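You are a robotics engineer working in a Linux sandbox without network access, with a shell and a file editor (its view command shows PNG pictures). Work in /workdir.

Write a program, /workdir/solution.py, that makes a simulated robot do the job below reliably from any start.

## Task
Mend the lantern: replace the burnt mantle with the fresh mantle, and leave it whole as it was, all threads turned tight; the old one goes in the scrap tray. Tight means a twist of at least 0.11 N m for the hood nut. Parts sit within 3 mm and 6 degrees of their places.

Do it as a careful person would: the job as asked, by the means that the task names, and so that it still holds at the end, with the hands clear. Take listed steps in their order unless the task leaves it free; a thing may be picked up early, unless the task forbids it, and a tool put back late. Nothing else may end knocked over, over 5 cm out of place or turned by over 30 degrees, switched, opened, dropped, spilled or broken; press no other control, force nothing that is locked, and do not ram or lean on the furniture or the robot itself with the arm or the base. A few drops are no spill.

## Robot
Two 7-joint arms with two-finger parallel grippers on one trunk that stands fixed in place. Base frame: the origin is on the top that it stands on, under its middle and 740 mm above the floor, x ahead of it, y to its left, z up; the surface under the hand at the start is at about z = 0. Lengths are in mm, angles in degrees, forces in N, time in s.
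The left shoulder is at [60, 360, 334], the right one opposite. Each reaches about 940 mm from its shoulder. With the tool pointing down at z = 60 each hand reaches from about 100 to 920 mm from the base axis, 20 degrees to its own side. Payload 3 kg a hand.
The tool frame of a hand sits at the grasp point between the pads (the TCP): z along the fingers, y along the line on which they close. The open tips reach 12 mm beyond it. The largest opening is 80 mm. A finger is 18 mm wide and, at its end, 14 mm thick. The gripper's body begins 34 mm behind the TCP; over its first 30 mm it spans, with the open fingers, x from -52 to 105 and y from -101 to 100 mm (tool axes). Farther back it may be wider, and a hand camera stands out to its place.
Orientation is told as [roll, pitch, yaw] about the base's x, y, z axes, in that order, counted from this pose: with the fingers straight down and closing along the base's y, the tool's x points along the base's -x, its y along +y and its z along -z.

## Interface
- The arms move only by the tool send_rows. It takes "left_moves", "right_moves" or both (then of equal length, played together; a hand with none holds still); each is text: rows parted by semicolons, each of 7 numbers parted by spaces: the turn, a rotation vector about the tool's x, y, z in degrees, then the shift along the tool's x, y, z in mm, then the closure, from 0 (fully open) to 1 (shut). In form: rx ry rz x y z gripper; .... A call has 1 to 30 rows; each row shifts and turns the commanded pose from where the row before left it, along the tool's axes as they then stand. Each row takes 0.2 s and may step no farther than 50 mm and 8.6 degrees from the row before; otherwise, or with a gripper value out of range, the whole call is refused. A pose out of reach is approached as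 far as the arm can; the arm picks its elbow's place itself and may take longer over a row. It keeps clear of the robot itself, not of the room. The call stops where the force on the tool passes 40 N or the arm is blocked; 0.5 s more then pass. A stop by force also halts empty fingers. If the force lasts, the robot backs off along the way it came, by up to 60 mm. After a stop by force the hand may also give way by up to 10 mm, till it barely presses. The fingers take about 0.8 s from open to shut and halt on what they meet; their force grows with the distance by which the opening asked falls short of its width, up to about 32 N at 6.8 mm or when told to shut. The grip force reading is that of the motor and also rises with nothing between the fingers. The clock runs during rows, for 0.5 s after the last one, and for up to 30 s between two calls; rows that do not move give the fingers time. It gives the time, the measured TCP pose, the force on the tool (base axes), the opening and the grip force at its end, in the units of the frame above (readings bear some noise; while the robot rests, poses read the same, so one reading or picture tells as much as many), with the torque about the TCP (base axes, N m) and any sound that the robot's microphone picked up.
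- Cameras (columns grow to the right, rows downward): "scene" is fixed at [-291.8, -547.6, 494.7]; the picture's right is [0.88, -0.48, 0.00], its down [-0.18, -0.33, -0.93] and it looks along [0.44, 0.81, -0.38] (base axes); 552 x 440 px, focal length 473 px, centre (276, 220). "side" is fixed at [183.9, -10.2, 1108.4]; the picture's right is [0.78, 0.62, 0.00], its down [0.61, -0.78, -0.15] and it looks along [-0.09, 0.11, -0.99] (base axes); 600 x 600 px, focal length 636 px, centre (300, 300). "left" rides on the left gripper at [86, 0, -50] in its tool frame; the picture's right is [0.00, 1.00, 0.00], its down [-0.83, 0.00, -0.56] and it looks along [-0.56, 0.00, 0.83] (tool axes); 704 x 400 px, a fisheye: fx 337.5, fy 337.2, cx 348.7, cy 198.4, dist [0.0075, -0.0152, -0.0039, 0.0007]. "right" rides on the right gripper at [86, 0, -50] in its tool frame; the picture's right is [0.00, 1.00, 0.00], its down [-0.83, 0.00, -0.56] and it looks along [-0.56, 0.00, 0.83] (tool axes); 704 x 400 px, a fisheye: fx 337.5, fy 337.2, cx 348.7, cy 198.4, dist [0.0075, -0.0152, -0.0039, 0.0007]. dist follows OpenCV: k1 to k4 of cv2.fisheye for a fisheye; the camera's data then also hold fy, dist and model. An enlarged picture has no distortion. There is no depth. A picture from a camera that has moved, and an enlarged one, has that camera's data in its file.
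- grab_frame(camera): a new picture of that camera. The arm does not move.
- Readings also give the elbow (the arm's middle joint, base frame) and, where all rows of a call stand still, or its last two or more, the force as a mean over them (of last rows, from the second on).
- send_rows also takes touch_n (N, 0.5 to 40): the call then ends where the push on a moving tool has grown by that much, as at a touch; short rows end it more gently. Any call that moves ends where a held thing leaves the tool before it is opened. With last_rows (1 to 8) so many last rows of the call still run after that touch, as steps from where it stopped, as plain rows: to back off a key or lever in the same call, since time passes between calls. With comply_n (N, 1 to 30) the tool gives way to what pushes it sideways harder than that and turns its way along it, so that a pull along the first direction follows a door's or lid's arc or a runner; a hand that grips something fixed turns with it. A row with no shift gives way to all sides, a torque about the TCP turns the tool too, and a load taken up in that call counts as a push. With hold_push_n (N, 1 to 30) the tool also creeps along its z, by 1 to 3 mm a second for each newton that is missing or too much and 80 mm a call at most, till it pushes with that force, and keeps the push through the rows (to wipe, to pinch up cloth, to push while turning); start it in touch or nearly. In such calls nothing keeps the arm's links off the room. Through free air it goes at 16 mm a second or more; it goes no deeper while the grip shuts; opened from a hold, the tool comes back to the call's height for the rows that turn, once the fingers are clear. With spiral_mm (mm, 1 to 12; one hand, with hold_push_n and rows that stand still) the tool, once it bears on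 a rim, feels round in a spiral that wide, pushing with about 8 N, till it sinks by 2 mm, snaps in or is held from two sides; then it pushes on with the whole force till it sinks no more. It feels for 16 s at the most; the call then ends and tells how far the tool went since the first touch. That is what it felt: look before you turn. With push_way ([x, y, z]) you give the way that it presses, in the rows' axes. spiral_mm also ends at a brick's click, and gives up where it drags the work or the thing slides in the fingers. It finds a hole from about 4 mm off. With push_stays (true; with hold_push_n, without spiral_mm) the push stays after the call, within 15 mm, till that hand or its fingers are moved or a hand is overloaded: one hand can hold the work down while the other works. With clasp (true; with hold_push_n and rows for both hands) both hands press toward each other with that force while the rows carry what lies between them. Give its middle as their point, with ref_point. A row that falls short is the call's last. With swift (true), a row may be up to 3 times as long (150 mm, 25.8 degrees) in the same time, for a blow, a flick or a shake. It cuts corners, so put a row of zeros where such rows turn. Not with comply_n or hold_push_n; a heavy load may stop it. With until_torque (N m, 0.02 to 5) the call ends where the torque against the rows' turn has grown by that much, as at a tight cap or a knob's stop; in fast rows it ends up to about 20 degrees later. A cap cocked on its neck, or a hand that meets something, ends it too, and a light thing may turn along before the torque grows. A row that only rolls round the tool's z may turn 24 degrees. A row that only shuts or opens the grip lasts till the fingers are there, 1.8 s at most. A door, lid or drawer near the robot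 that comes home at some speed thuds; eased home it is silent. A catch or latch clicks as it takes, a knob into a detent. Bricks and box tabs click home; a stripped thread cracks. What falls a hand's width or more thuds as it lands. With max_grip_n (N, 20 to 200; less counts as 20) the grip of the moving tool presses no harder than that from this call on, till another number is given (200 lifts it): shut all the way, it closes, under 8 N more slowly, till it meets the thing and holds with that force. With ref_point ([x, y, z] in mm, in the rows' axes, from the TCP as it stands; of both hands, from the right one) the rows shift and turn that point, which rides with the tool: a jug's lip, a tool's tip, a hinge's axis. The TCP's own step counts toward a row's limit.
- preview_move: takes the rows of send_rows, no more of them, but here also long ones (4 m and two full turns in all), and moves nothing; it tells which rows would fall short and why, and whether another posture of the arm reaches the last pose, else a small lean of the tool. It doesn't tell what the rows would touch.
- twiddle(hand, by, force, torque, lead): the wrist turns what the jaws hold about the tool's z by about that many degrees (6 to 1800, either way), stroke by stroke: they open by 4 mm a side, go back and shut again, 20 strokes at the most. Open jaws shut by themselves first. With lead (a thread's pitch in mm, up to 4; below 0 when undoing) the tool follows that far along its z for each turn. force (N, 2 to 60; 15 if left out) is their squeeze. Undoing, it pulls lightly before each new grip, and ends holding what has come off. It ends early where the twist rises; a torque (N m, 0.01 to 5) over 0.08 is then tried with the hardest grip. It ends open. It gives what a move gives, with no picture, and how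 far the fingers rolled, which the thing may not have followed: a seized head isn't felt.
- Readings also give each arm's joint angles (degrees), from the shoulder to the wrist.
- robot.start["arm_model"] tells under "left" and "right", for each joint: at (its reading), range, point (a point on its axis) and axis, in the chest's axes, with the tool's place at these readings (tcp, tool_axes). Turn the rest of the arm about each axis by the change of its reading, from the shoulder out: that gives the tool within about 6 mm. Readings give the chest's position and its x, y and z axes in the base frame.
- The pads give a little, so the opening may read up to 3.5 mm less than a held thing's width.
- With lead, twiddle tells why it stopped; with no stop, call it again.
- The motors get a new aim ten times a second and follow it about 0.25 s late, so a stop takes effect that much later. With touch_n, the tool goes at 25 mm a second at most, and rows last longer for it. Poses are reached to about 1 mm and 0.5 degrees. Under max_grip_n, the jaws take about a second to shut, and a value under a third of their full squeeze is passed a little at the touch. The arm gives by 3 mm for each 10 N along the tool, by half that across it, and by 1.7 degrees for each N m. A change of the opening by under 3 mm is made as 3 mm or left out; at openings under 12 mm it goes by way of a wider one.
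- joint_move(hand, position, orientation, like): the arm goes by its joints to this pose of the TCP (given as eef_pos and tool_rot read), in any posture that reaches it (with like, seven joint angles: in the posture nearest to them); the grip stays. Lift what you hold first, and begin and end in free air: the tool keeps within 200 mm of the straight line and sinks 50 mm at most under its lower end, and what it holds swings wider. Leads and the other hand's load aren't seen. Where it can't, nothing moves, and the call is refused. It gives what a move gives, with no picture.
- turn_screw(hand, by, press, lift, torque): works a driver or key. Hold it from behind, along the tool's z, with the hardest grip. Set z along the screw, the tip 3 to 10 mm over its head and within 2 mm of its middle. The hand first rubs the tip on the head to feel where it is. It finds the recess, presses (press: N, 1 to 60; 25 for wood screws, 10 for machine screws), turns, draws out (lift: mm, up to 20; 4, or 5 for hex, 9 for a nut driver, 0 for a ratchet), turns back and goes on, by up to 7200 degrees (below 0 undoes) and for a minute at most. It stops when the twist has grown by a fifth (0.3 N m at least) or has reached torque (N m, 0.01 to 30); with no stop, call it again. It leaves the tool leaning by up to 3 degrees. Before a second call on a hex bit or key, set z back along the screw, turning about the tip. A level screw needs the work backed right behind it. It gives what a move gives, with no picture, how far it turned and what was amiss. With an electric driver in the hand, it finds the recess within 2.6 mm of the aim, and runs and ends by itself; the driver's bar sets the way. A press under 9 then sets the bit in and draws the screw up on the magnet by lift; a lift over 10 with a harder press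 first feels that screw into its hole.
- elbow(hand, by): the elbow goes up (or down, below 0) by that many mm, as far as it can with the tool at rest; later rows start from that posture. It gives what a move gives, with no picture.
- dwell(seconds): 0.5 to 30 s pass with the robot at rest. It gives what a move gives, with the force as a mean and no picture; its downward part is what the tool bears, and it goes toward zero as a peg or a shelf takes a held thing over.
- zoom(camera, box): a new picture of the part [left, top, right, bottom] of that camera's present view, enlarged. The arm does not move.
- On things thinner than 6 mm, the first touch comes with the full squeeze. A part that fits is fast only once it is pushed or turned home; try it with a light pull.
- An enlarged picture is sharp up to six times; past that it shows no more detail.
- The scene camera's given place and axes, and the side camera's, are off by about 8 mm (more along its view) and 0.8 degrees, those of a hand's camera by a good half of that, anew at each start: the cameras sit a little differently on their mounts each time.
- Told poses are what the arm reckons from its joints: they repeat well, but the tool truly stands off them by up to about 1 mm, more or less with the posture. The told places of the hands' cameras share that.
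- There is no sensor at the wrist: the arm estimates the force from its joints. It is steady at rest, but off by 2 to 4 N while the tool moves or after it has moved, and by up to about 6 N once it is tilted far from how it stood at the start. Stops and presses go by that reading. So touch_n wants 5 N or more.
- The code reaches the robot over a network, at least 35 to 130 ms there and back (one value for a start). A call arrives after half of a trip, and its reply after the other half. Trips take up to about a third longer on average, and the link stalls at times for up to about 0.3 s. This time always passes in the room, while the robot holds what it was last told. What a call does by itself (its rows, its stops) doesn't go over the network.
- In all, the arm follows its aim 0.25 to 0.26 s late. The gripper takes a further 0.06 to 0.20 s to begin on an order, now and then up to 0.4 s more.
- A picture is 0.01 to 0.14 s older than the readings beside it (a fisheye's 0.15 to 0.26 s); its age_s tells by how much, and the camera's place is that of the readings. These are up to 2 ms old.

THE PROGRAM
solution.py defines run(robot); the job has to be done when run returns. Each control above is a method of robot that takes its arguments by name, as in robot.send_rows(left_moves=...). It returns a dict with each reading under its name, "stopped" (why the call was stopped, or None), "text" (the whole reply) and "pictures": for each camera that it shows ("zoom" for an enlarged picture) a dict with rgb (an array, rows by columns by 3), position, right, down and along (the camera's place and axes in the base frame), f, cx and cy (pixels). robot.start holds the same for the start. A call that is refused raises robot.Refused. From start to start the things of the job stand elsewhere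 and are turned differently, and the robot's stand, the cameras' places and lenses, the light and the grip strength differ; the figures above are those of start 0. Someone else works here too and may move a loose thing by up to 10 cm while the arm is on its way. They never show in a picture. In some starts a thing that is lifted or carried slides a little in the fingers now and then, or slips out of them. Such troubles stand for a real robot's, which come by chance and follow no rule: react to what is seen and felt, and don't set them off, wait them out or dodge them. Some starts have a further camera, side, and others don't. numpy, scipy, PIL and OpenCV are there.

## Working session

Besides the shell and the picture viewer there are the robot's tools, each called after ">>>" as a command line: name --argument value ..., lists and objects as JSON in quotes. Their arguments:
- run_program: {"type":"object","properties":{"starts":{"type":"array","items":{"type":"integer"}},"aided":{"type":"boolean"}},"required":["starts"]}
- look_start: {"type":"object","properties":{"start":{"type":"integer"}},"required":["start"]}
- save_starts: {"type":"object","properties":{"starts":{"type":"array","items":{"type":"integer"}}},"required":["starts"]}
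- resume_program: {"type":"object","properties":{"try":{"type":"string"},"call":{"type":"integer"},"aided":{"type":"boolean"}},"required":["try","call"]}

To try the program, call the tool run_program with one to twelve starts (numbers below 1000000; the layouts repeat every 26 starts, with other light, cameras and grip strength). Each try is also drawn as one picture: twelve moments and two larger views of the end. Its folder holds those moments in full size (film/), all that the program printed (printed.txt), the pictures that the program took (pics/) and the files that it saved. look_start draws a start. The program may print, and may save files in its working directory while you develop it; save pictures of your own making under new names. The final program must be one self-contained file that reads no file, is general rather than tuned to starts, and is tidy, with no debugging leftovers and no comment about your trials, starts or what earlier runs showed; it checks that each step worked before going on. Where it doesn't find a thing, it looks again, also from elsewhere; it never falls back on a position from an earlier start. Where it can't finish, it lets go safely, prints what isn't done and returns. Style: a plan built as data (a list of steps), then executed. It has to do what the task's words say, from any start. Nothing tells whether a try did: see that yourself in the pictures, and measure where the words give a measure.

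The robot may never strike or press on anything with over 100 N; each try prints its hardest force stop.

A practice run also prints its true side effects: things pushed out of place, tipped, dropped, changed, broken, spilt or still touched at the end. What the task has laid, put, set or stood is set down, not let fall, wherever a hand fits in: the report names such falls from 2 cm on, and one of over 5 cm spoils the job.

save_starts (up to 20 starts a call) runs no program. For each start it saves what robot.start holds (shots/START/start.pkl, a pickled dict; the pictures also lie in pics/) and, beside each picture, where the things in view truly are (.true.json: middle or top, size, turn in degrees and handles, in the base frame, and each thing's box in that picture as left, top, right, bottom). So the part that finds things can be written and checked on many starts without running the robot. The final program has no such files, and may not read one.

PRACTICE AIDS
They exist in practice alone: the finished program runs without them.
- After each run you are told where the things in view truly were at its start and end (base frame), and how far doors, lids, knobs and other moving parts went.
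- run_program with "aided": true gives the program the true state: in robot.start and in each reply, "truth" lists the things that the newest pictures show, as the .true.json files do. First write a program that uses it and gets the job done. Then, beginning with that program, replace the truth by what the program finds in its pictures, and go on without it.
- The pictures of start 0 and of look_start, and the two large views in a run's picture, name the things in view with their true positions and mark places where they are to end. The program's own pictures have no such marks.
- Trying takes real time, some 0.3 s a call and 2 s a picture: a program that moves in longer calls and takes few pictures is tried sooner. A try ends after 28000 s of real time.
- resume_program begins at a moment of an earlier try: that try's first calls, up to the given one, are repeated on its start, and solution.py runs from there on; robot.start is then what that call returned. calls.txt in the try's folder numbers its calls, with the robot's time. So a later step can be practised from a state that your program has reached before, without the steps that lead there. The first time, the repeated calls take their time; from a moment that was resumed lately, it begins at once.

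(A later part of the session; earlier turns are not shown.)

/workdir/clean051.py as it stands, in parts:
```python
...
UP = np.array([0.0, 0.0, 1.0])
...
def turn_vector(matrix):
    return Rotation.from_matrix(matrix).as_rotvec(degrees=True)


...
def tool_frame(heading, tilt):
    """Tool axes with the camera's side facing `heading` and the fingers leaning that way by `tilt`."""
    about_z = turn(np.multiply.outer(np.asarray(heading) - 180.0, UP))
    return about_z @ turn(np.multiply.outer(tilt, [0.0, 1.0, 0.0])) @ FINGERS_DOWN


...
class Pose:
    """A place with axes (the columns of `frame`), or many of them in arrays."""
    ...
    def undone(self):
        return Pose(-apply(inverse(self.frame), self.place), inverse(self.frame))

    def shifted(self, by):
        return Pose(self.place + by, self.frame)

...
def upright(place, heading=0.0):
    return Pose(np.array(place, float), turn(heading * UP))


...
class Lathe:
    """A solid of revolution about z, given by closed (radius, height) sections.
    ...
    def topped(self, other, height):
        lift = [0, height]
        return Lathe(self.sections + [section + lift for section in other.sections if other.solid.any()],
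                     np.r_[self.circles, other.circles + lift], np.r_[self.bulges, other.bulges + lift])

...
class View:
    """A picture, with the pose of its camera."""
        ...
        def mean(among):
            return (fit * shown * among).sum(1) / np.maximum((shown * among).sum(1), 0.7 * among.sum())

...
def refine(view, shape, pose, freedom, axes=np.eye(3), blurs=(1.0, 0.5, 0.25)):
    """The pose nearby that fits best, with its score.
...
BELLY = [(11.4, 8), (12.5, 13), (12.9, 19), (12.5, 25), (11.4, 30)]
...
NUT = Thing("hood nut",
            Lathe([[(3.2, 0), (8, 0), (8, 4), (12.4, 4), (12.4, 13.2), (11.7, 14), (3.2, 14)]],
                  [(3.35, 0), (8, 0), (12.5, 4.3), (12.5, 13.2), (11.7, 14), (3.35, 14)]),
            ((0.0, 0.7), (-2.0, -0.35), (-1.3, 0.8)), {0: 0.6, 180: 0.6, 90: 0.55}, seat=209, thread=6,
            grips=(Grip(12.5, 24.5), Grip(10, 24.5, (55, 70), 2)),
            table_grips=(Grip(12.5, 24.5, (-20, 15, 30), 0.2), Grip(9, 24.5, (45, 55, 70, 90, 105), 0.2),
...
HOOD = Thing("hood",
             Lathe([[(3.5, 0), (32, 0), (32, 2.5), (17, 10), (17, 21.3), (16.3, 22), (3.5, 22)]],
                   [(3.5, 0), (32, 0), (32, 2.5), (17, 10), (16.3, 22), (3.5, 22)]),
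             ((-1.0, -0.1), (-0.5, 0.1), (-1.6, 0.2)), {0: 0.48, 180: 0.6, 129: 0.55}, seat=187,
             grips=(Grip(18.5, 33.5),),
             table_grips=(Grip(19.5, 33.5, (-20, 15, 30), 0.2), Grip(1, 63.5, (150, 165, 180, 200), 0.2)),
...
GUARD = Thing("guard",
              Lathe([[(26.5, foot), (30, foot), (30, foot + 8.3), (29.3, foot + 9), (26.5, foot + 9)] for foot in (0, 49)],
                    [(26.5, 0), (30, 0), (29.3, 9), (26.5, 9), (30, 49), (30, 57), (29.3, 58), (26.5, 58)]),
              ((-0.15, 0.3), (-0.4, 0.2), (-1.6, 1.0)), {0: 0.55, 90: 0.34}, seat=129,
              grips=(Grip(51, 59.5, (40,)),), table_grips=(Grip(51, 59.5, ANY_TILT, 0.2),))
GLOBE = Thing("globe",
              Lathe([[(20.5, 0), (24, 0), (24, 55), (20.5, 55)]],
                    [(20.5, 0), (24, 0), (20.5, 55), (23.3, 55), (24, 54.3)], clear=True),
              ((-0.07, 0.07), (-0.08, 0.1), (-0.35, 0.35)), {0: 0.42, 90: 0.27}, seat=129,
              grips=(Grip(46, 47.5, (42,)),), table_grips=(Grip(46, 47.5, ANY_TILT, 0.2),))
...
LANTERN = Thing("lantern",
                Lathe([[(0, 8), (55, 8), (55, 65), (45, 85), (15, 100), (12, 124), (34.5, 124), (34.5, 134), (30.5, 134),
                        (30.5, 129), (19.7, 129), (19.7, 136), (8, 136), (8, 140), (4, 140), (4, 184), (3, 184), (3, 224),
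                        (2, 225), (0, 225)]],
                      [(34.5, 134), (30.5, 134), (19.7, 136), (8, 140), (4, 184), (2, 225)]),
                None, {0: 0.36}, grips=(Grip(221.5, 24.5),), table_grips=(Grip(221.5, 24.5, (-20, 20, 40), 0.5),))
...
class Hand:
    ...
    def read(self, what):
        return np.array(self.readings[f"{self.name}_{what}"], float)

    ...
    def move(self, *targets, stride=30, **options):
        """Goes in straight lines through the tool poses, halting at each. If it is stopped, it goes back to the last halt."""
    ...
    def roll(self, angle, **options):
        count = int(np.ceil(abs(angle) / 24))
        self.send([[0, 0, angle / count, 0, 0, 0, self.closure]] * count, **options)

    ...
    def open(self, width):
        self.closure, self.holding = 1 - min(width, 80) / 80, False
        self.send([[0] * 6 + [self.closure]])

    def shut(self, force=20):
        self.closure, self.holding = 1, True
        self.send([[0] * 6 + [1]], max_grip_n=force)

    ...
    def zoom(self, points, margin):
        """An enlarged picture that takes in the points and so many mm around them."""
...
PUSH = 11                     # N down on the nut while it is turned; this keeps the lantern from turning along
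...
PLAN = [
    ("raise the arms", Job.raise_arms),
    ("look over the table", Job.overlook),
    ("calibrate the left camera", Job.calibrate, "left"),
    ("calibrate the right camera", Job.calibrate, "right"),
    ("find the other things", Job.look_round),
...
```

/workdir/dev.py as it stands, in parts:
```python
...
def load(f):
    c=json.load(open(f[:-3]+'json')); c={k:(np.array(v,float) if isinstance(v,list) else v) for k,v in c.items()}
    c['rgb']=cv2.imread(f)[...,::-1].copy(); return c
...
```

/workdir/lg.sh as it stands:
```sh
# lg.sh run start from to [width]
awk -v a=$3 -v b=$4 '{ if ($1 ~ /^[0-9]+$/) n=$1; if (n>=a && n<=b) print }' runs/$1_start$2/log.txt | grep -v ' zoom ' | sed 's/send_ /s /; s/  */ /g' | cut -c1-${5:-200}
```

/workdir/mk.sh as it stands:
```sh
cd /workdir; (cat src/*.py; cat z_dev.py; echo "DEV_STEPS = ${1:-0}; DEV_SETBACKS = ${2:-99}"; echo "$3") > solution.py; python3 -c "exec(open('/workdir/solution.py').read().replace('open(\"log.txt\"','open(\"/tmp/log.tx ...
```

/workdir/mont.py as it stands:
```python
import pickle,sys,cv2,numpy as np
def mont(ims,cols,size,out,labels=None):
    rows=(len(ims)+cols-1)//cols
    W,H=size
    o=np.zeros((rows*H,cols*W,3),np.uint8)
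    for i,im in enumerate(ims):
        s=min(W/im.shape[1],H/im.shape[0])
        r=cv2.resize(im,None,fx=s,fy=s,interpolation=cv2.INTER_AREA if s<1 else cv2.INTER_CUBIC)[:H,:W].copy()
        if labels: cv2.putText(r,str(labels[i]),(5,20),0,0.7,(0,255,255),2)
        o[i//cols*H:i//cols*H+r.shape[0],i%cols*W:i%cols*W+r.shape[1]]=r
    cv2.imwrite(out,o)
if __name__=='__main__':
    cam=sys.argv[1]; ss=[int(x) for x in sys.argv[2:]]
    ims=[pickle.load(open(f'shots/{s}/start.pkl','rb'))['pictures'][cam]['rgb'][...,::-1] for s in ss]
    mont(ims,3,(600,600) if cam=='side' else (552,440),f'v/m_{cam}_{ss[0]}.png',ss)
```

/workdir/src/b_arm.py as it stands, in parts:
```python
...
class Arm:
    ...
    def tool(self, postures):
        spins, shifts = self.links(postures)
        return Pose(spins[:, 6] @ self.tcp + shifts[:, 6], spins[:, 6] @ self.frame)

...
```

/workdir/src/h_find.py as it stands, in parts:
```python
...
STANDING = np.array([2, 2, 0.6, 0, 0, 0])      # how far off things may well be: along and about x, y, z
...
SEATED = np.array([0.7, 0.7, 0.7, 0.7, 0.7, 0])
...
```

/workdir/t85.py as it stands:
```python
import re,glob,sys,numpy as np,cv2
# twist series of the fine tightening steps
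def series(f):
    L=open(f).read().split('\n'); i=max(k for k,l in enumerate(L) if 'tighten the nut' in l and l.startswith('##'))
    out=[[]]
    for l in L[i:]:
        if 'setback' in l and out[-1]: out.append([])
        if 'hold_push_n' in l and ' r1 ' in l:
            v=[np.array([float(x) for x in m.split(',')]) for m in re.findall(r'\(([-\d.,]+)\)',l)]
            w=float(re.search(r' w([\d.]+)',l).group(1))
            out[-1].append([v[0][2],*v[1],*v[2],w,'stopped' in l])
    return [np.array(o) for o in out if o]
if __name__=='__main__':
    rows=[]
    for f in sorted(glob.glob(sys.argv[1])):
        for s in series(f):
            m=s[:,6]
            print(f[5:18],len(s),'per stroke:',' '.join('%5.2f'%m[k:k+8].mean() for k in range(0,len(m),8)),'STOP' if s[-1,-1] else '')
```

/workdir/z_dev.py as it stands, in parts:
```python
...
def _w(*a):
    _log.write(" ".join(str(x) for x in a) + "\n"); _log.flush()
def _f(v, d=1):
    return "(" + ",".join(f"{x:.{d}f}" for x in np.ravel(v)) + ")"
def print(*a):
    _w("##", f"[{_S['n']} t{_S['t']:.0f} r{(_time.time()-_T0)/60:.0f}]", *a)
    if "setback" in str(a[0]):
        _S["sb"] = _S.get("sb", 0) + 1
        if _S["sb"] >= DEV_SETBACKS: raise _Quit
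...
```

```bash
cd /workdir && for r in 041_start45 045_start2617 045_start2619; do echo == $r; grep -B4 "passed its limit" runs/$r/log.txt | grep -v zoom | sed 's/send_ /s /; s/  */ /g' | cut -c1-170 | head -14; done; grep -h -B1 "passed its limit" runs/042_start2607/printed.txt runs/047_start26{38,45}/printed.txt runs/049_start2645/printed.txt runs/051_start2626/printed.txt | cut -c1-150; echo; ./lg.sh 055 2669 798 813 170
```

```text
== 041_start45
 fit 441 fresh mantle foot (377.6,313.4,84.9) ax (0.49,-0.87,0.04) yaw95 moved (0.1,0.2,-1.2) score 0.47 ERR (-0.1,-0.1,-1.4) tilt90
442 left s t716 r1 (386.7,293.5,90.1) h299 t2 F (0.5,0.6,-1.3) M (-0.03,0.28,-0.04) w24.1 q (48,24,-43,137,-150,-28,-80) 
443 left s t717 r1 (386.6,294.6,65.9) h299 t3 F (-0.4,-0.8,-1.3) M (0.06,0.16,0.10) w24.1 q (44,27,-39,137,-147,-26,-84) 
444 left s t722 r20 {'touch_n': 6} (387.4,294.4,20.2) h299 t3 F (1.3,-0.8,-1.0) M (0.28,0.09,-0.13) w24.1 q (35,32,-30,136,-141,-21,-90) stopped in row 20 (left hand): th
445 left s t723 r1 (388.5,294.4,23.8) h299 t2 F (1.7,-1.1,0.5) M (0.08,0.23,0.06) w72.0 q (34,32,-30,136,-141,-22,-90) stopped in row 1 (left hand): the force on the tool
## [445 t723 r26] setback: the left arm stopped: stopped in row 1 (left hand): the force on the tool passed its limit at 65 N (the readings are from after the stop); the 
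== 045_start2617
 fit 307 hood foot (377.9,59.4,70.8) ax (-0.02,-0.00,1.00) yaw0 moved (-2.0,-0.1,0.6) score 0.34 ERR (-2.3,0.4,-0.2) tilt1
308 right s t438 r1 (382.3,60.5,93.4) h209 t1 F (0.7,-0.8,0.3) M (-0.07,-0.01,-0.13) w33.4 q (27,23,24,130,-17,31,35) 
309 right s t439 r1 (383.0,59.9,66.7) h210 t2 F (1.4,-1.1,-0.3) M (0.06,0.16,-0.06) w33.4 q (28,27,23,130,-19,28,35) 
310 right s t444 r20 {'touch_n': 6} (383.5,61.4,21.6) h210 t2 F (-0.7,-0.8,1.2) M (-0.03,-0.07,-0.05) w33.4 q (31,34,18,127,-23,23,38) stopped in row 20 (right hand): the
311 right s t445 r1 (383.2,62.2,21.6) h210 t2 F (0.4,0.3,0.6) M (-0.07,0.02,0.01) w44.5 q (31,34,19,127,-22,24,38) stopped in row 1 (right hand): the force on the tool pa
## [311 t445 r13] setback: the right arm stopped: stopped in row 1 (right hand): the force on the tool passed its limit at 40 N (the readings are from after the stop); th
== 045_start2619
 fit 111 fresh mantle foot (271.3,18.2,85.4) ax (-0.50,-0.86,-0.02) yaw-142 moved (1.7,2.4,2.4) score 0.37 ERR (2.7,2.8,-2.9) tilt91
112 right s t196 r1 (256.9,-3.5,87.1) h240 t1 F (0.6,0.6,0.9) M (0.10,0.12,-0.17) w23.8 q (-10,22,62,151,-45,27,32) 
113 right s t197 r1 (257.5,-4.3,59.8) h240 t1 F (1.3,0.4,0.6) M (0.17,0.21,-0.05) w23.8 q (-1,25,52,149,-53,25,39) 
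114 right s t202 r20 {'touch_n': 6} (257.2,-5.8,12.7) h240 t1 F (0.6,1.2,0.7) M (0.01,0.12,0.00) w23.8 q (8,33,40,145,-66,23,49) stopped in row 20 (right hand): the force
115 right s t204 r5 (257.5,-4.4,59.4) h240 t1 F (1.2,0.9,0.5) M (0.11,0.16,-0.18) w23.8 q (-1,25,52,149,-53,25,39) 
## [115 t204 r6] setback: the right arm stopped: stopped in row 20 (right hand): the force on the tool passed its limit at 40 N (the readings are from after the stop); th
put the burnt mantle in the scrap tray
  setback: the right arm stopped: stopped in row 20 (right hand): the force on the tool passed its limit at 40 N (the readings are from after the stop
--
put on the hood
  setback: the right arm stopped: stopped in row 1 (right hand): the force on the tool passed its limit at 40 N (the readings are from after the stop)
--
tighten the nut
  setback: the right arm stopped: stopped in row 1 (right hand): the force on the tool passed its limit at 53 N (the readings are from after the stop)
--
stops so far: 1, the hardest at 53 N
stopped in row 1 (right hand): the force on the tool passed its limit at 53 N (the readings are from after the stop); the commanded pose is now the me
--
tighten the nut
  setback: the right arm stopped: stopped in row 1 (right hand): the force on the tool passed its limit at 40 N (the readings are from after the stop)

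798 right s t1106 r1 {'hold_push_n': 11} (194.8,58.4,224.1) h252 t0 F (0.2,0.2,11.6) M (-0.18,0.12,0.12) w23.7 q (47,-10,25,147,6,42,-5) 
799 right s t1107 r1 {'hold_push_n': 11} (195.0,58.3,224.1) h244 t0 F (-0.1,-1.1,12.3) M (0.07,0.09,0.31) w23.7 q (46,-10,26,147,7,42,3) 
800 right s t1108 r1 {'hold_push_n': 11} (195.1,58.3,224.0) h236 t0 F (-1.0,-0.6,10.8) M (0.01,-0.12,0.06) w23.7 q (46,-10,27,147,7,42,11) 
801 right s t1109 r1 {'hold_push_n': 11} (195.3,58.5,224.2) h228 t0 F (-1.4,-4.2,10.5) M (-0.11,-0.12,0.10) w23.7 q (45,-10,28,147,7,42,19) 
802 right s t1110 r1 (195.3,58.4,224.1) h228 t0 F (-1.7,0.2,-2.5) M (0.06,-0.26,-0.07) w40.8 q (45,-10,28,147,7,42,19) 
803 right s t1111 r1 (194.2,58.3,222.7) h228 t0 F (-1.7,-0.5,-1.8) M (0.14,-0.19,0.04) w40.8 q (45,-10,28,147,7,42,19) 
804 right s t1112 r3 (194.1,57.8,222.5) h293 t0 F (0.2,0.3,-0.6) M (0.16,0.11,-0.03) w40.8 q (51,-10,22,147,5,42,-44) 
805 right s t1113 r1 (194.2,58.3,226.4) h292 t0 F (-0.8,-0.1,-1.1) M (0.05,-0.11,0.11) w40.8 q (50,-10,22,146,6,43,-44) 
806 right s t1115 r1 {'max_grip_n': 200} (194.2,58.3,226.3) h292 t0 F (-0.5,0.2,-0.8) M (0.05,-0.12,0.10) w23.7 q (50,-10,22,146,6,43,-44) 
807 right s t1115 r1 {'hold_push_n': 11} (194.4,58.9,225.9) h284 t0 F (-2.6,-4.0,10.3) M (-0.04,-0.15,0.15) w23.7 q (50,-10,23,147,6,43,-36) 
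808 right s t1116 r1 {'hold_push_n': 11} (194.5,59.1,225.5) h276 t0 F (-3.3,-2.5,7.8) M (-0.01,-0.13,0.15) w24.2 q (49,-10,24,147,6,42,-28) 
809 right s t1117 r1 {'hold_push_n': 11} (194.7,59.8,224.1) h268 t0 F (0.9,0.2,7.9) M (0.19,-0.10,0.15) w24.2 q (48,-10,24,146,6,42,-20) 
810 right s t1118 r1 {'hold_push_n': 11} (195.0,59.6,224.1) h259 t0 F (0.2,-0.3,9.8) M (-0.10,-0.07,0.00) w23.7 q (47,-10,25,147,6,42,-12) 
811 right s t1119 r1 {'hold_push_n': 11} (193.8,60.3,224.0) h254 t0 F (-5.4,-0.8,1.0) M (0.22,0.00,0.03) w23.9 q (47,-10,26,146,7,42,-7) stopped in row 1 (right hand): th
## [811 t1119 r31] setback: the right arm stopped: stopped in row 1 (right hand): the force on the tool passed its limit at 60 N (the readings are from after the stop); t
812 right s t1120 r30 {'touch_n': 7} (193.5,60.0,223.9) h254 t0 F (-4.7,0.7,0.2) M (0.11,0.09,0.02) w23.9 q (47,-10,26,147,7,42,-7) stopped in row 3 (right hand): the for
813 right s t1122 r1 (192.8,60.5,223.8) h254 t0 F (-0.1,-0.7,-1.5) M (0.00,-0.08,-0.03) w35.9 q (47,-10,26,146,7,42,-7) 
```

```bash
cd /workdir && python3 - <<'EOF'
import glob,numpy as np
from t85 import series
for f in sorted(glob.glob('runs/055_*/log.txt')):
    for s in series(f):
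        z=s[:,0]
        print(f[14:18],' | '.join('%.1f>%.1f'%(z[k]-220,z[k:k+8][-1]-220) for k in range(0,len(z),8)),'Fz %.1f'%s[:,3].mean(),'STOP' if s[-1,-1] else '')
EOF
./lg.sh 055 2669 596 640 150 | awk '{print $1,$4,$5,$6,$7,$8,$9,$10,$11,$12,$13,$14,$15}'
```

```text
2664 7.1>6.3 | 5.9>5.8 | 6.4>6.5 | 6.1>5.9 | 5.4>5.0 | 5.9>5.4 | 5.4>4.8 | 5.5>5.5 Fz 10.8 
2665 6.3>6.1 | 6.4>6.1 | 5.4>5.1 | 5.9>5.9 | 5.6>5.5 | 5.3>5.1 | 5.4>4.3 | 5.4>5.4 Fz 10.7 
2666 6.2>5.8 | 6.0>5.5 | 5.8>5.6 | 5.6>5.3 | 5.7>5.3 | 5.3>4.9 | 5.6>3.5 | 4.9>4.6 Fz 10.4 
2667 6.7>6.4 | 5.9>5.6 | 5.6>5.2 | 6.8>6.2 | 5.7>5.6 | 6.3>5.8 | 5.3>5.2 Fz 10.5 
2668 7.2>7.1 | 6.0>6.2 | 6.6>6.3 | 5.8>6.0 | 5.8>6.1 | 5.7>5.3 | 5.7>5.1 Fz 10.7 
2669 6.1>5.1 | 5.8>5.1 | 5.8>4.9 | 5.7>4.6 | 5.5>4.3 | 5.1>4.1 | 4.8>4.0 Fz 10.3 STOP
2669 6.0>5.3 | 6.4>5.0 | 5.1>4.7 | 6.1>4.8 | 5.6>4.3 | 4.9>4.0 | 5.4>4.2 | 5.9>4.0 Fz 10.2 STOP
2669 6.0>5.9 | 6.2>5.9 | 6.0>5.7 | 6.2>5.3 | 5.4>4.7 | 5.3>4.7 | 5.6>4.2 | 5.4>4.6 Fz 10.3 
2670 6.8>6.6 | 5.5>5.0 | 5.5>5.2 | 5.9>5.8 | 5.9>5.7 | 6.1>5.7 | 5.4>4.4 | 5.4>5.1 Fz 10.5 
2671 6.9>6.7 | 5.6>5.5 | 5.6>5.5 | 5.8>5.9 | 5.2>4.7 | 5.5>4.9 | 5.6>4.4 | 5.5>5.3 Fz 10.6 
2672 6.4>6.1 | 6.6>6.5 | 6.0>5.6 | 5.7>5.1 | 5.8>4.8 | 5.5>4.9 | 6.2>5.2 | 5.5>4.0 Fz 10.5 
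2673 6.7>6.3 | 6.2>5.5 | 5.6>5.1 | 6.1>5.7 | 5.5>5.2 | 5.5>5.1 | 5.2>4.3 | 5.5>5.3 Fz 10.5 
2674 6.3>5.7 | 6.3>5.9 | 6.2>5.8 | 5.6>5.0 | 6.0>5.8 | 4.8>4.6 | 5.8>5.3 | 5.6>5.6 Fz 10.9 
2675 6.7>6.3 | 6.4>6.3 | 6.4>6.1 | 5.5>5.0 | 5.0>4.0 | 5.4>4.7 | 4.8>3.1 | 5.6>5.6 Fz 10.4 
596 t909 r1 (194.3,57.2,224.9) h248 t0 F (-1.3,0.5,-2.1) M (-0.11,0.00,0.02) w40.8 q (48,-10,25,147,7,42,-1)
597 t910 r1 (194.3,57.1,224.9) h248 t0 F (-1.3,0.6,-2.1) M (-0.11,0.01,0.02) w40.8 q (48,-10,25,147,7,42,-1)
598 t911 r3 (194.0,57.1,225.0) h312 t0 F (-1.4,-0.8,-2.3) M (0.20,-0.11,0.03) w40.8 q (53,-10,19,147,5,43,-64)
599 t912 r1 (194.0,57.0,225.9) h312 t0 F (-0.6,1.7,-3.2) M (-0.13,0.07,0.16) w40.8 q (53,-10,19,147,5,43,-64)
600 t913 r1 {'max_grip_n': 200} (193.5,56.9,225.8) h312 t0 F (-1.9,0.4,-1.1) M (-0.07,0.10,0.07) w23.7
601 t914 r1 {'hold_push_n': 11} (193.7,57.4,225.8) h304 t0 F (-4.0,-3.8,10.2) M (0.14,-0.15,0.06) w23.7
602 t914 r1 {'hold_push_n': 11} (193.5,57.0,225.5) h296 t0 F (-4.7,-3.5,9.9) M (-0.17,-0.20,0.01) w23.7
603 t915 r1 {'hold_push_n': 11} (193.7,57.3,225.4) h288 t0 F (-2.0,-3.6,9.9) M (-0.05,0.08,0.05) w23.7
604 t916 r1 {'hold_push_n': 11} (194.0,57.4,225.3) h280 t0 F (-4.4,-3.0,12.5) M (0.11,0.07,-0.03) w23.7
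605 t917 r1 {'hold_push_n': 11} (194.0,57.3,225.2) h272 t0 F (-4.1,-4.6,11.7) M (-0.03,-0.05,0.07) w23.7
606 t917 r1 {'hold_push_n': 11} (194.2,57.5,225.2) h264 t0 F (-5.4,-3.2,9.4) M (0.06,0.10,0.03) w23.7
607 t918 r1 {'hold_push_n': 11} (194.2,57.2,225.1) h256 t0 F (-4.3,-5.4,11.4) M (-0.06,-0.18,-0.01) w23.7
608 t919 r1 {'hold_push_n': 11} (194.5,57.4,225.1) h248 t0 F (-3.0,-4.2,11.3) M (-0.01,0.01,0.00) w23.7
609 t921 r1 (194.1,56.8,224.6) h248 t0 F (-0.5,-1.0,-0.7) M (0.29,0.08,-0.01) w40.8 q (47,-10,26,147,6,42,-0)
610 t922 r1 (194.1,56.8,224.6) h248 t0 F (-0.7,-0.8,-0.6) M (0.27,0.07,0.00) w40.8 q (47,-10,26,147,6,42,-0)
611 t923 r3 (193.8,57.0,224.8) h312 t0 F (-0.9,-0.3,-1.6) M (0.12,0.07,0.09) w40.8 q (53,-10,20,147,5,43,-64)
612 t924 r1 (193.8,57.0,226.0) h312 t0 F (-1.2,0.6,-1.7) M (0.26,0.04,0.03) w40.8 q (53,-10,20,147,5,43,-63)
613 t925 r1 {'max_grip_n': 200} (193.5,56.7,225.9) h311 t0 F (-1.7,0.4,-2.0) M (-0.05,0.08,0.11) w23.7
614 t926 r1 {'hold_push_n': 11} (193.8,57.4,225.8) h304 t0 F (-2.3,-4.9,11.2) M (-0.02,0.00,0.25) w23.7
615 t926 r1 {'hold_push_n': 11} (193.8,57.4,225.6) h296 t0 F (-4.7,-2.5,10.4) M (-0.06,0.05,0.06) w23.7
616 t927 r1 {'hold_push_n': 11} (194.2,57.8,225.5) h287 t0 F (-2.1,-3.8,9.9) M (0.02,0.12,0.01) w23.7
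617 t928 r1 {'hold_push_n': 11} (194.3,57.8,225.3) h280 t0 F (-2.0,-5.0,10.3) M (0.02,0.14,0.09) w23.7
618 t929 r1 {'hold_push_n': 11} (194.1,57.7,225.1) h272 t0 F (-2.8,-4.7,12.0) M (-0.18,0.07,0.11) w23.7
619 t930 r1 {'hold_push_n': 11} (194.2,57.6,225.0) h264 t0 F (-5.0,-4.2,10.1) M (0.12,-0.14,0.15) w23.7
620 t930 r1 {'hold_push_n': 11} (194.4,57.8,225.0) h256 t0 F (-2.5,-5.6,13.8) M (0.06,-0.02,0.01) w23.7
621 t931 r1 {'hold_push_n': 11} (194.6,57.8,224.9) h248 t0 F (-2.1,-4.8,10.1) M (0.17,0.05,0.01) w23.7
622 t933 r1 (194.4,57.5,224.8) h248 t0 F (-0.5,0.1,-1.9) M (0.00,-0.03,0.20) w40.8 q (46,-10,26,147,7,43,-0)
623 t934 r1 (194.4,57.5,224.8) h248 t0 F (-0.5,0.3,-1.8) M (-0.02,-0.02,0.19) w40.8 q (46,-10,26,147,7,43,-0)
624 t935 r3 (193.9,56.9,224.5) h313 t0 F (-1.7,1.1,-1.4) M (-0.02,-0.10,0.04) w40.8 q (52,-10,20,147,5,42,-64)
625 t936 r1 (194.3,58.2,226.0) h311 t0 F (-3.1,-1.1,-1.9) M (0.25,-0.30,-0.02) w40.8 q (52,-10,20,147,5,43,-63)
626 t937 r1 {'max_grip_n': 200} (194.0,57.3,226.0) h311 t0 F (-3.9,-1.7,-2.1) M (0.14,-0.24,-0.03) w23.7
627 t938 r1 {'hold_push_n': 11} (194.1,57.7,225.7) h303 t0 F (-2.8,-4.2,11.3) M (0.04,-0.02,-0.01) w23.7
628 t938 r1 {'hold_push_n': 11} (194.2,57.9,225.5) h295 t0 F (-2.7,-4.5,8.8) M (-0.07,0.01,0.14) w23.7
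629 t939 r1 {'hold_push_n': 11} (194.0,57.5,225.2) h288 t1 F (-3.4,-2.8,10.1) M (-0.04,0.02,0.14) w23.7
630 t940 r1 {'hold_push_n': 11} (194.2,57.3,224.8) h279 t0 F (-3.4,-4.3,10.5) M (0.22,-0.01,0.19) w23.7
631 t941 r1 {'hold_push_n': 11} (194.3,58.0,224.8) h271 t0 F (-3.6,-6.1,11.5) M (0.13,-0.12,0.10) w23.7
632 t942 r1 {'hold_push_n': 11} (194.3,57.8,224.7) h263 t0 F (-1.0,-3.2,10.2) M (-0.07,0.07,0.01) w23.7
633 t942 r1 {'hold_push_n': 11} (194.3,57.5,224.6) h256 t0 F (-2.7,-5.6,12.1) M (0.05,-0.01,-0.04) w23.7
634 t943 r1 {'hold_push_n': 11} (194.4,57.5,224.6) h247 t0 F (-2.1,-4.0,9.8) M (-0.01,0.08,-0.01) w23.7
635 t945 r1 (194.4,57.3,224.5) h247 t0 F (-1.0,-0.4,-0.8) M (0.28,-0.15,-0.02) w40.8 q (46,-10,27,147,7,42,0)
636 t945 r1 (194.4,57.2,224.5) h247 t0 F (-1.0,-0.4,-0.8) M (0.27,-0.13,-0.02) w40.8 q (46,-10,27,147,7,42,0)
637 t946 r3 (194.6,57.4,224.7) h313 t0 F (-1.2,-0.4,-0.8) M (0.14,-0.10,0.03) w40.8 q (52,-10,21,147,5,42,-64)
638 t947 r1 (193.6,57.7,225.8) h311 t0 F (0.4,0.2,-0.9) M (0.11,0.05,-0.18) w40.8 q (52,-10,21,146,5,43,-63)
639 t948 r1 {'max_grip_n': 200} (193.4,57.3,225.6) h311 t0 F (-0.1,-1.6,-0.5) M (0.17,0.10,-0.19) w23.9
640 t949 r1 {'hold_push_n': 11} (193.5,57.9,225.5) h304 t0 F (-2.0,-2.9,7.5) M (-0.06,-0.03,0.02) w23.7
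```

```bash
cd /workdir && sed -n '658,664p' runs/055_start2669/calls.txt | cut -c1-160; cat > z_exp.py <<'EOF'
def _exp(job):
    hand = job.crew.hands[1]; robot = hand.robot
    shots = 0
    for rep in range(5):
        for z in (224.2, 225.7, 227.4):
            for way in (-1, 1):
                zs, note = [], ""
                try:
                    hand.open(40.5)
                    grasp = Pose(np.array([194.0, 57.2, z]), tool_frame(248 if way < 0 else 312, 0))
                    hand.roll(turn_vector((hand.tool.undone() @ grasp).frame)[2] + 0.01)
                    hand.move(grasp, stride=12); hand.shut(200)
                    for _ in range(8):
                        hand.roll(way * 8, hold_push_n=PUSH); zs.append(hand.tool.place[2] - 220)
                    if rep == 0 and way > 0:
                        hand.zoom(np.array([[194., 57, 200], [194, 57, 225]]), 25)
                except Setback as e:
                    note = str(e)[50:110]
                _w("## exp", z, way, _f(zs), note)
    hand.open(40.5); hand.move(hand.tool.shifted(60 * UP))
PLAN[:] = [("exp", _exp)]
EOF
./mk.sh 0 99 "$(cat z_res.py z_exp.py)"
```

```text
658 964.5 s send_rows
659 965.2 s send_rows
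660 966.0 s send_rows
661 967.6 s send_rows
662 968.4 s send_rows
663 969.6 s send_rows
664 970.3 s send_rows
ok
```

>>> resume_program --try "055_start2669" --call 662 --aided true

```text
start 2669: the program ran to its end; ended at 1282 s after 362 calls; force stops 1, the hardest at 59 N; side effects: none; picture: runs/056_start2669/film.png
truly, at the start (base frame, mm): fresh mantle middle [209.0, 302.0, 19.0], turned -16.0 degrees; lantern globe middle [190.0, 50.0, 157.0], turned -90.0 degrees; globe guard middle [190.0, 50.0, 158.0], turned -90.0 degrees; lantern hood middle [190.0, 50.0, 198.0], turned -90.0 degrees; hood nut middle [190.0, 50.0, 216.0], turned -90.0 degrees; burnt mantle middle [190.0, 50.0, 159.0], turned -90.0 degrees; scrap tray inside top [211.0, -204.0, 4.0], turned -65.0 degrees; leaflet middle [540.0, 210.0, 133.0], turned -81.0 degrees
truly, at the end (base frame, mm): fresh mantle middle [194.0, 58.0, 159.0], turned -27.0 degrees; lantern globe middle [194.0, 58.0, 157.0], turned -101.0 degrees; globe guard middle [192.0, 57.0, 158.0], turned -92.0 degrees; lantern hood middle [193.0, 57.0, 198.0], turned -94.0 degrees; hood nut middle [194.0, 58.0, 216.0], turned 24.0 degrees; burnt mantle middle [229.0, -197.0, 23.0], turned -117.0 degrees; scrap tray inside top [211.0, -204.0, 4.0], turned -65.0 degrees; lantern base middle [212.0, 55.0, 113.0], turned -98.0 degrees; mantle block middle [176.0, 248.0, 13.0], turned -87.0 degrees; scrap tray middle [211.0, -204.0, 15.0], turned -65.0 degrees; leaflet middle [540.0, 210.0, 133.0], turned -81.0 degrees
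setbacks 0 ## [360 t1282 r34] the lantern is mended
```

```bash
cd /workdir; cp clean051.py solution.py; grep '^## exp' runs/056_start2669/log.txt; ls runs/056_start2669/pics; python3 - <<'EOF'
import glob,cv2
from mont import mont
fs=sorted(glob.glob('runs/056_start2669/pics/*_zoom.png'))
mont([cv2.imread(f) for f in fs],3,(520,520),'v/tips.png',['224.2','225.7','227.4'][:len(fs)])
EOF
```

```text
## exp 224.2 -1 (4.0,4.0,4.0,4.1,4.1,4.2,4.2,4.1) 
## exp 224.2 1 (4.2,4.3,4.2,4.4,4.3,4.0,4.2,4.1) 
## exp 225.7 -1 (5.0,4.9,4.8,4.6,4.2,4.2,4.2,4.2) 
## exp 225.7 1 (5.5,5.3,4.7,4.4,4.5,3.9,2.4,2.1) 
## exp 227.4 -1 (7.6,7.3,6.5,6.4,6.3,6.1,6.0,5.6) 
## exp 227.4 1 (7.4,7.1,7.0,6.5,6.2,6.0,5.4,5.2) 
## exp 224.2 -1 (4.0,4.0,4.0,4.0,4.0,4.1,4.1,4.2) 
## exp 224.2 1 (4.5,4.5,4.4,4.3,4.2,4.1,4.0,3.9) 
## exp 225.7 -1 (5.1,4.4,4.0,4.0,4.0,4.0,4.1,4.1) 
## exp 225.7 1 (6.0,5.9,5.9,5.6,5.5,5.1,4.9,4.6) 
## exp 227.4 -1 (6.2,5.9,5.2,4.8,4.7,4.6,4.5,4.3) 
## exp 227.4 1 (7.5,7.2,7.0,6.2,6.1,5.9,5.7,5.3) 
## exp 224.2 -1 (4.4,4.2,4.2,4.2,4.2,4.3,4.3,4.3) 
## exp 224.2 1 (4.9,4.6,4.4,4.2,4.2,4.2,4.1,4.1) 
## exp 225.7 -1 (4.3,4.1,4.1,4.1,4.1,4.2,4.2,4.2) 
## exp 225.7 1 (6.0,5.8,5.0,4.8,4.5,4.3,4.2,4.1) 
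## exp 227.4 -1 (6.1,5.8,5.6,5.3,5.2,5.1,5.0,4.8) 
## exp 227.4 1 (7.7,7.6,7.4,6.9,6.6,5.9,5.8,5.6) 
## exp 224.2 -1 (2.6,2.2,2.2,2.2,2.2,2.2,2.2,2.2) 
## exp 224.2 1 (4.4,4.4,4.4,4.3,4.3,4.3,4.1,4.1) 
## exp 225.7 -1 (4.5,4.1) d): the force on the tool passed its limit at 59 N (the read
## exp 225.7 1 (6.1,5.4,4.3,4.4,4.3,4.3,4.2,4.1) 
## exp 227.4 -1 (7.0,6.8,6.8,6.7,6.6,6.6,6.5,6.3) 
## exp 227.4 1 (7.4,7.2,7.2,7.0,6.9,6.8,6.5,6.3) 
## exp 224.2 -1 (4.1,4.2,4.2,4.0,4.0,4.1,4.1,4.1) 
## exp 224.2 1 (4.9,4.8,4.8,4.6,4.5,4.0,4.0,4.0) 
## exp 225.7 -1 (5.2,5.1,4.9,4.7,4.7,4.6,4.5,4.4) 
## exp 225.7 1 (5.6,5.5,5.0,4.9,4.7,4.6,4.2,4.2) 
## exp 227.4 -1 (6.1,5.2,4.2,4.2,4.2,4.2,4.2,4.2) 
## exp 227.4 1 (7.5,7.4,6.9,6.8,6.4,6.0,5.6,5.5) 
720_left.json
720_left.png
721_right.json
721_right.png
746_zoom.json
746_zoom.png
771_zoom.json
771_zoom.png
797_zoom.json
797_zoom.png
```

View /workdir/v/tips.png

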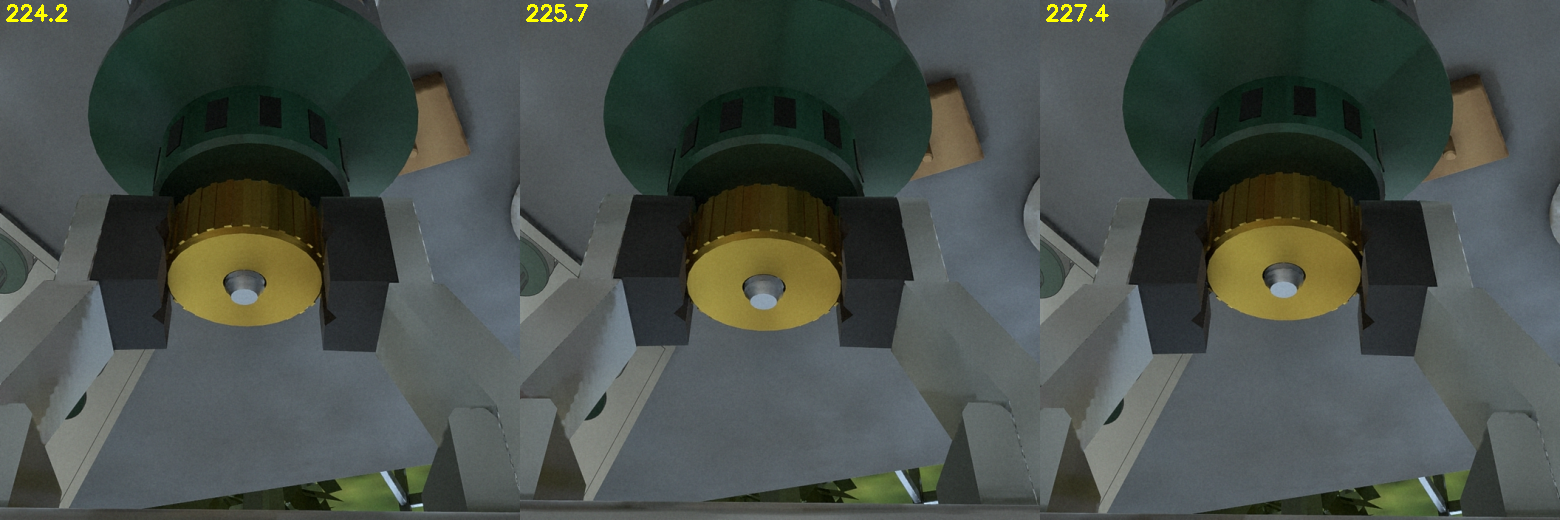

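```bash
cd /workdir && cat > t86.py <<'EOF'
import pickle, glob, numpy as np, cv2, time
src=''.join(open(f).read() for f in sorted(glob.glob('src/*.py')))
exec(src)
FOOT=Lathe([[(0,0),(8.4,0),(8.4,5.5),*BELLY[:3],(0,19)]],[(7.95,0)],BELLY[:1])
shape=LANTERN.shape
for p in (GLOBE,GUARD,HOOD,NUT): shape=shape.topped(p.shape,p.seat)
res={}
for f in ['runs/053_start2636/side.pkl']+sorted(glob.glob('runs/055_*/side.pkl')):
  for s in pickle.load(open(f,'rb')):
    view=View(s['picture'],Pose(*s['camera']))
    seat=upright(s['seat'])
    lan,ls=refine(view,shape,seat.shifted(-140*UP),STANDING+[0,0,2,0,0,0])
    gu,gs=refine(view,GUARD.shape,seat.shifted(-11*UP),np.array([2,2,2,0,0,0]))
    row=[refine(view,FOOT,seat,2*SEATED)[1],refine(view,FOOT,seat,SEATED)[1],
         refine(view,FOOT,lan.shifted(140*UP),SEATED*[1,1,1,0,0,0],blurs=(0.5,0.25))[1],
         refine(view,FOOT,gu.shifted(11*UP),SEATED*[1,1,1,0,0,0],blurs=(0.5,0.25))[1],
         refine(view,FOOT,lan.shifted(140*UP),SEATED*[1,1,1,0,0,0],blurs=(0.5,))[1]]
    res.setdefault(f[-13:-9],[]).append(row)
for k,v in res.items():
    v=np.array(v); print(k,' | '.join(' '.join('%.2f'%x for x in c) for c in v.T))
EOF
python3 t86.py
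```

```text
2636 0.31 0.24 0.32 0.21 0.13 | 0.06 0.11 0.23 0.14 0.18 | 0.11 0.20 0.17 0.10 0.17 | 0.15 0.19 0.17 0.14 0.14 | 0.05 0.16 0.12 0.03 0.10
2664 0.44 0.48 0.30 | 0.41 0.48 0.27 | 0.35 0.48 0.27 | 0.35 0.32 0.29 | 0.34 0.46 0.28
2665 0.42 0.39 0.31 | 0.38 0.38 0.34 | 0.32 0.35 0.30 | 0.32 0.35 0.30 | 0.30 0.31 0.26
2666 0.43 0.48 0.38 | 0.39 0.47 0.36 | 0.33 0.42 0.35 | 0.35 0.42 0.35 | 0.31 0.40 0.27
2667 0.37 0.51 0.44 | 0.33 0.51 0.43 | 0.30 0.51 0.40 | 0.31 0.51 0.40 | 0.27 0.43 0.31
2668 0.51 0.47 0.35 | 0.50 0.44 0.32 | 0.47 0.41 0.31 | 0.46 0.41 0.30 | 0.45 0.34 0.23
2669 0.45 0.43 0.35 | 0.41 0.41 0.34 | 0.32 0.42 0.33 | 0.32 0.40 0.33 | 0.32 0.39 0.27
2670 0.47 0.37 0.54 | 0.46 0.33 0.50 | 0.43 0.29 0.46 | 0.43 0.29 0.47 | 0.36 0.22 0.43
2671 0.45 0.32 0.45 | 0.21 0.18 0.43 | 0.36 0.29 0.32 | 0.35 0.07 0.36 | 0.36 0.23 0.36
2672 0.45 0.50 0.44 | 0.45 0.49 0.44 | 0.38 0.47 0.44 | 0.38 0.50 0.44 | 0.41 0.43 0.40
2673 0.56 0.41 0.34 | 0.56 0.41 0.34 | 0.54 0.40 0.32 | 0.53 0.40 0.31 | 0.51 0.31 0.21
2674 0.43 0.43 0.22 | 0.41 0.44 0.21 | 0.36 0.40 0.42 | 0.19 0.39 0.42 | 0.30 0.36 0.37
2675 0.48 0.43 0.40 | 0.47 0.37 0.36 | 0.47 0.23 0.35 | 0.47 0.23 0.35 | 0.41 0.13 0.32
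```

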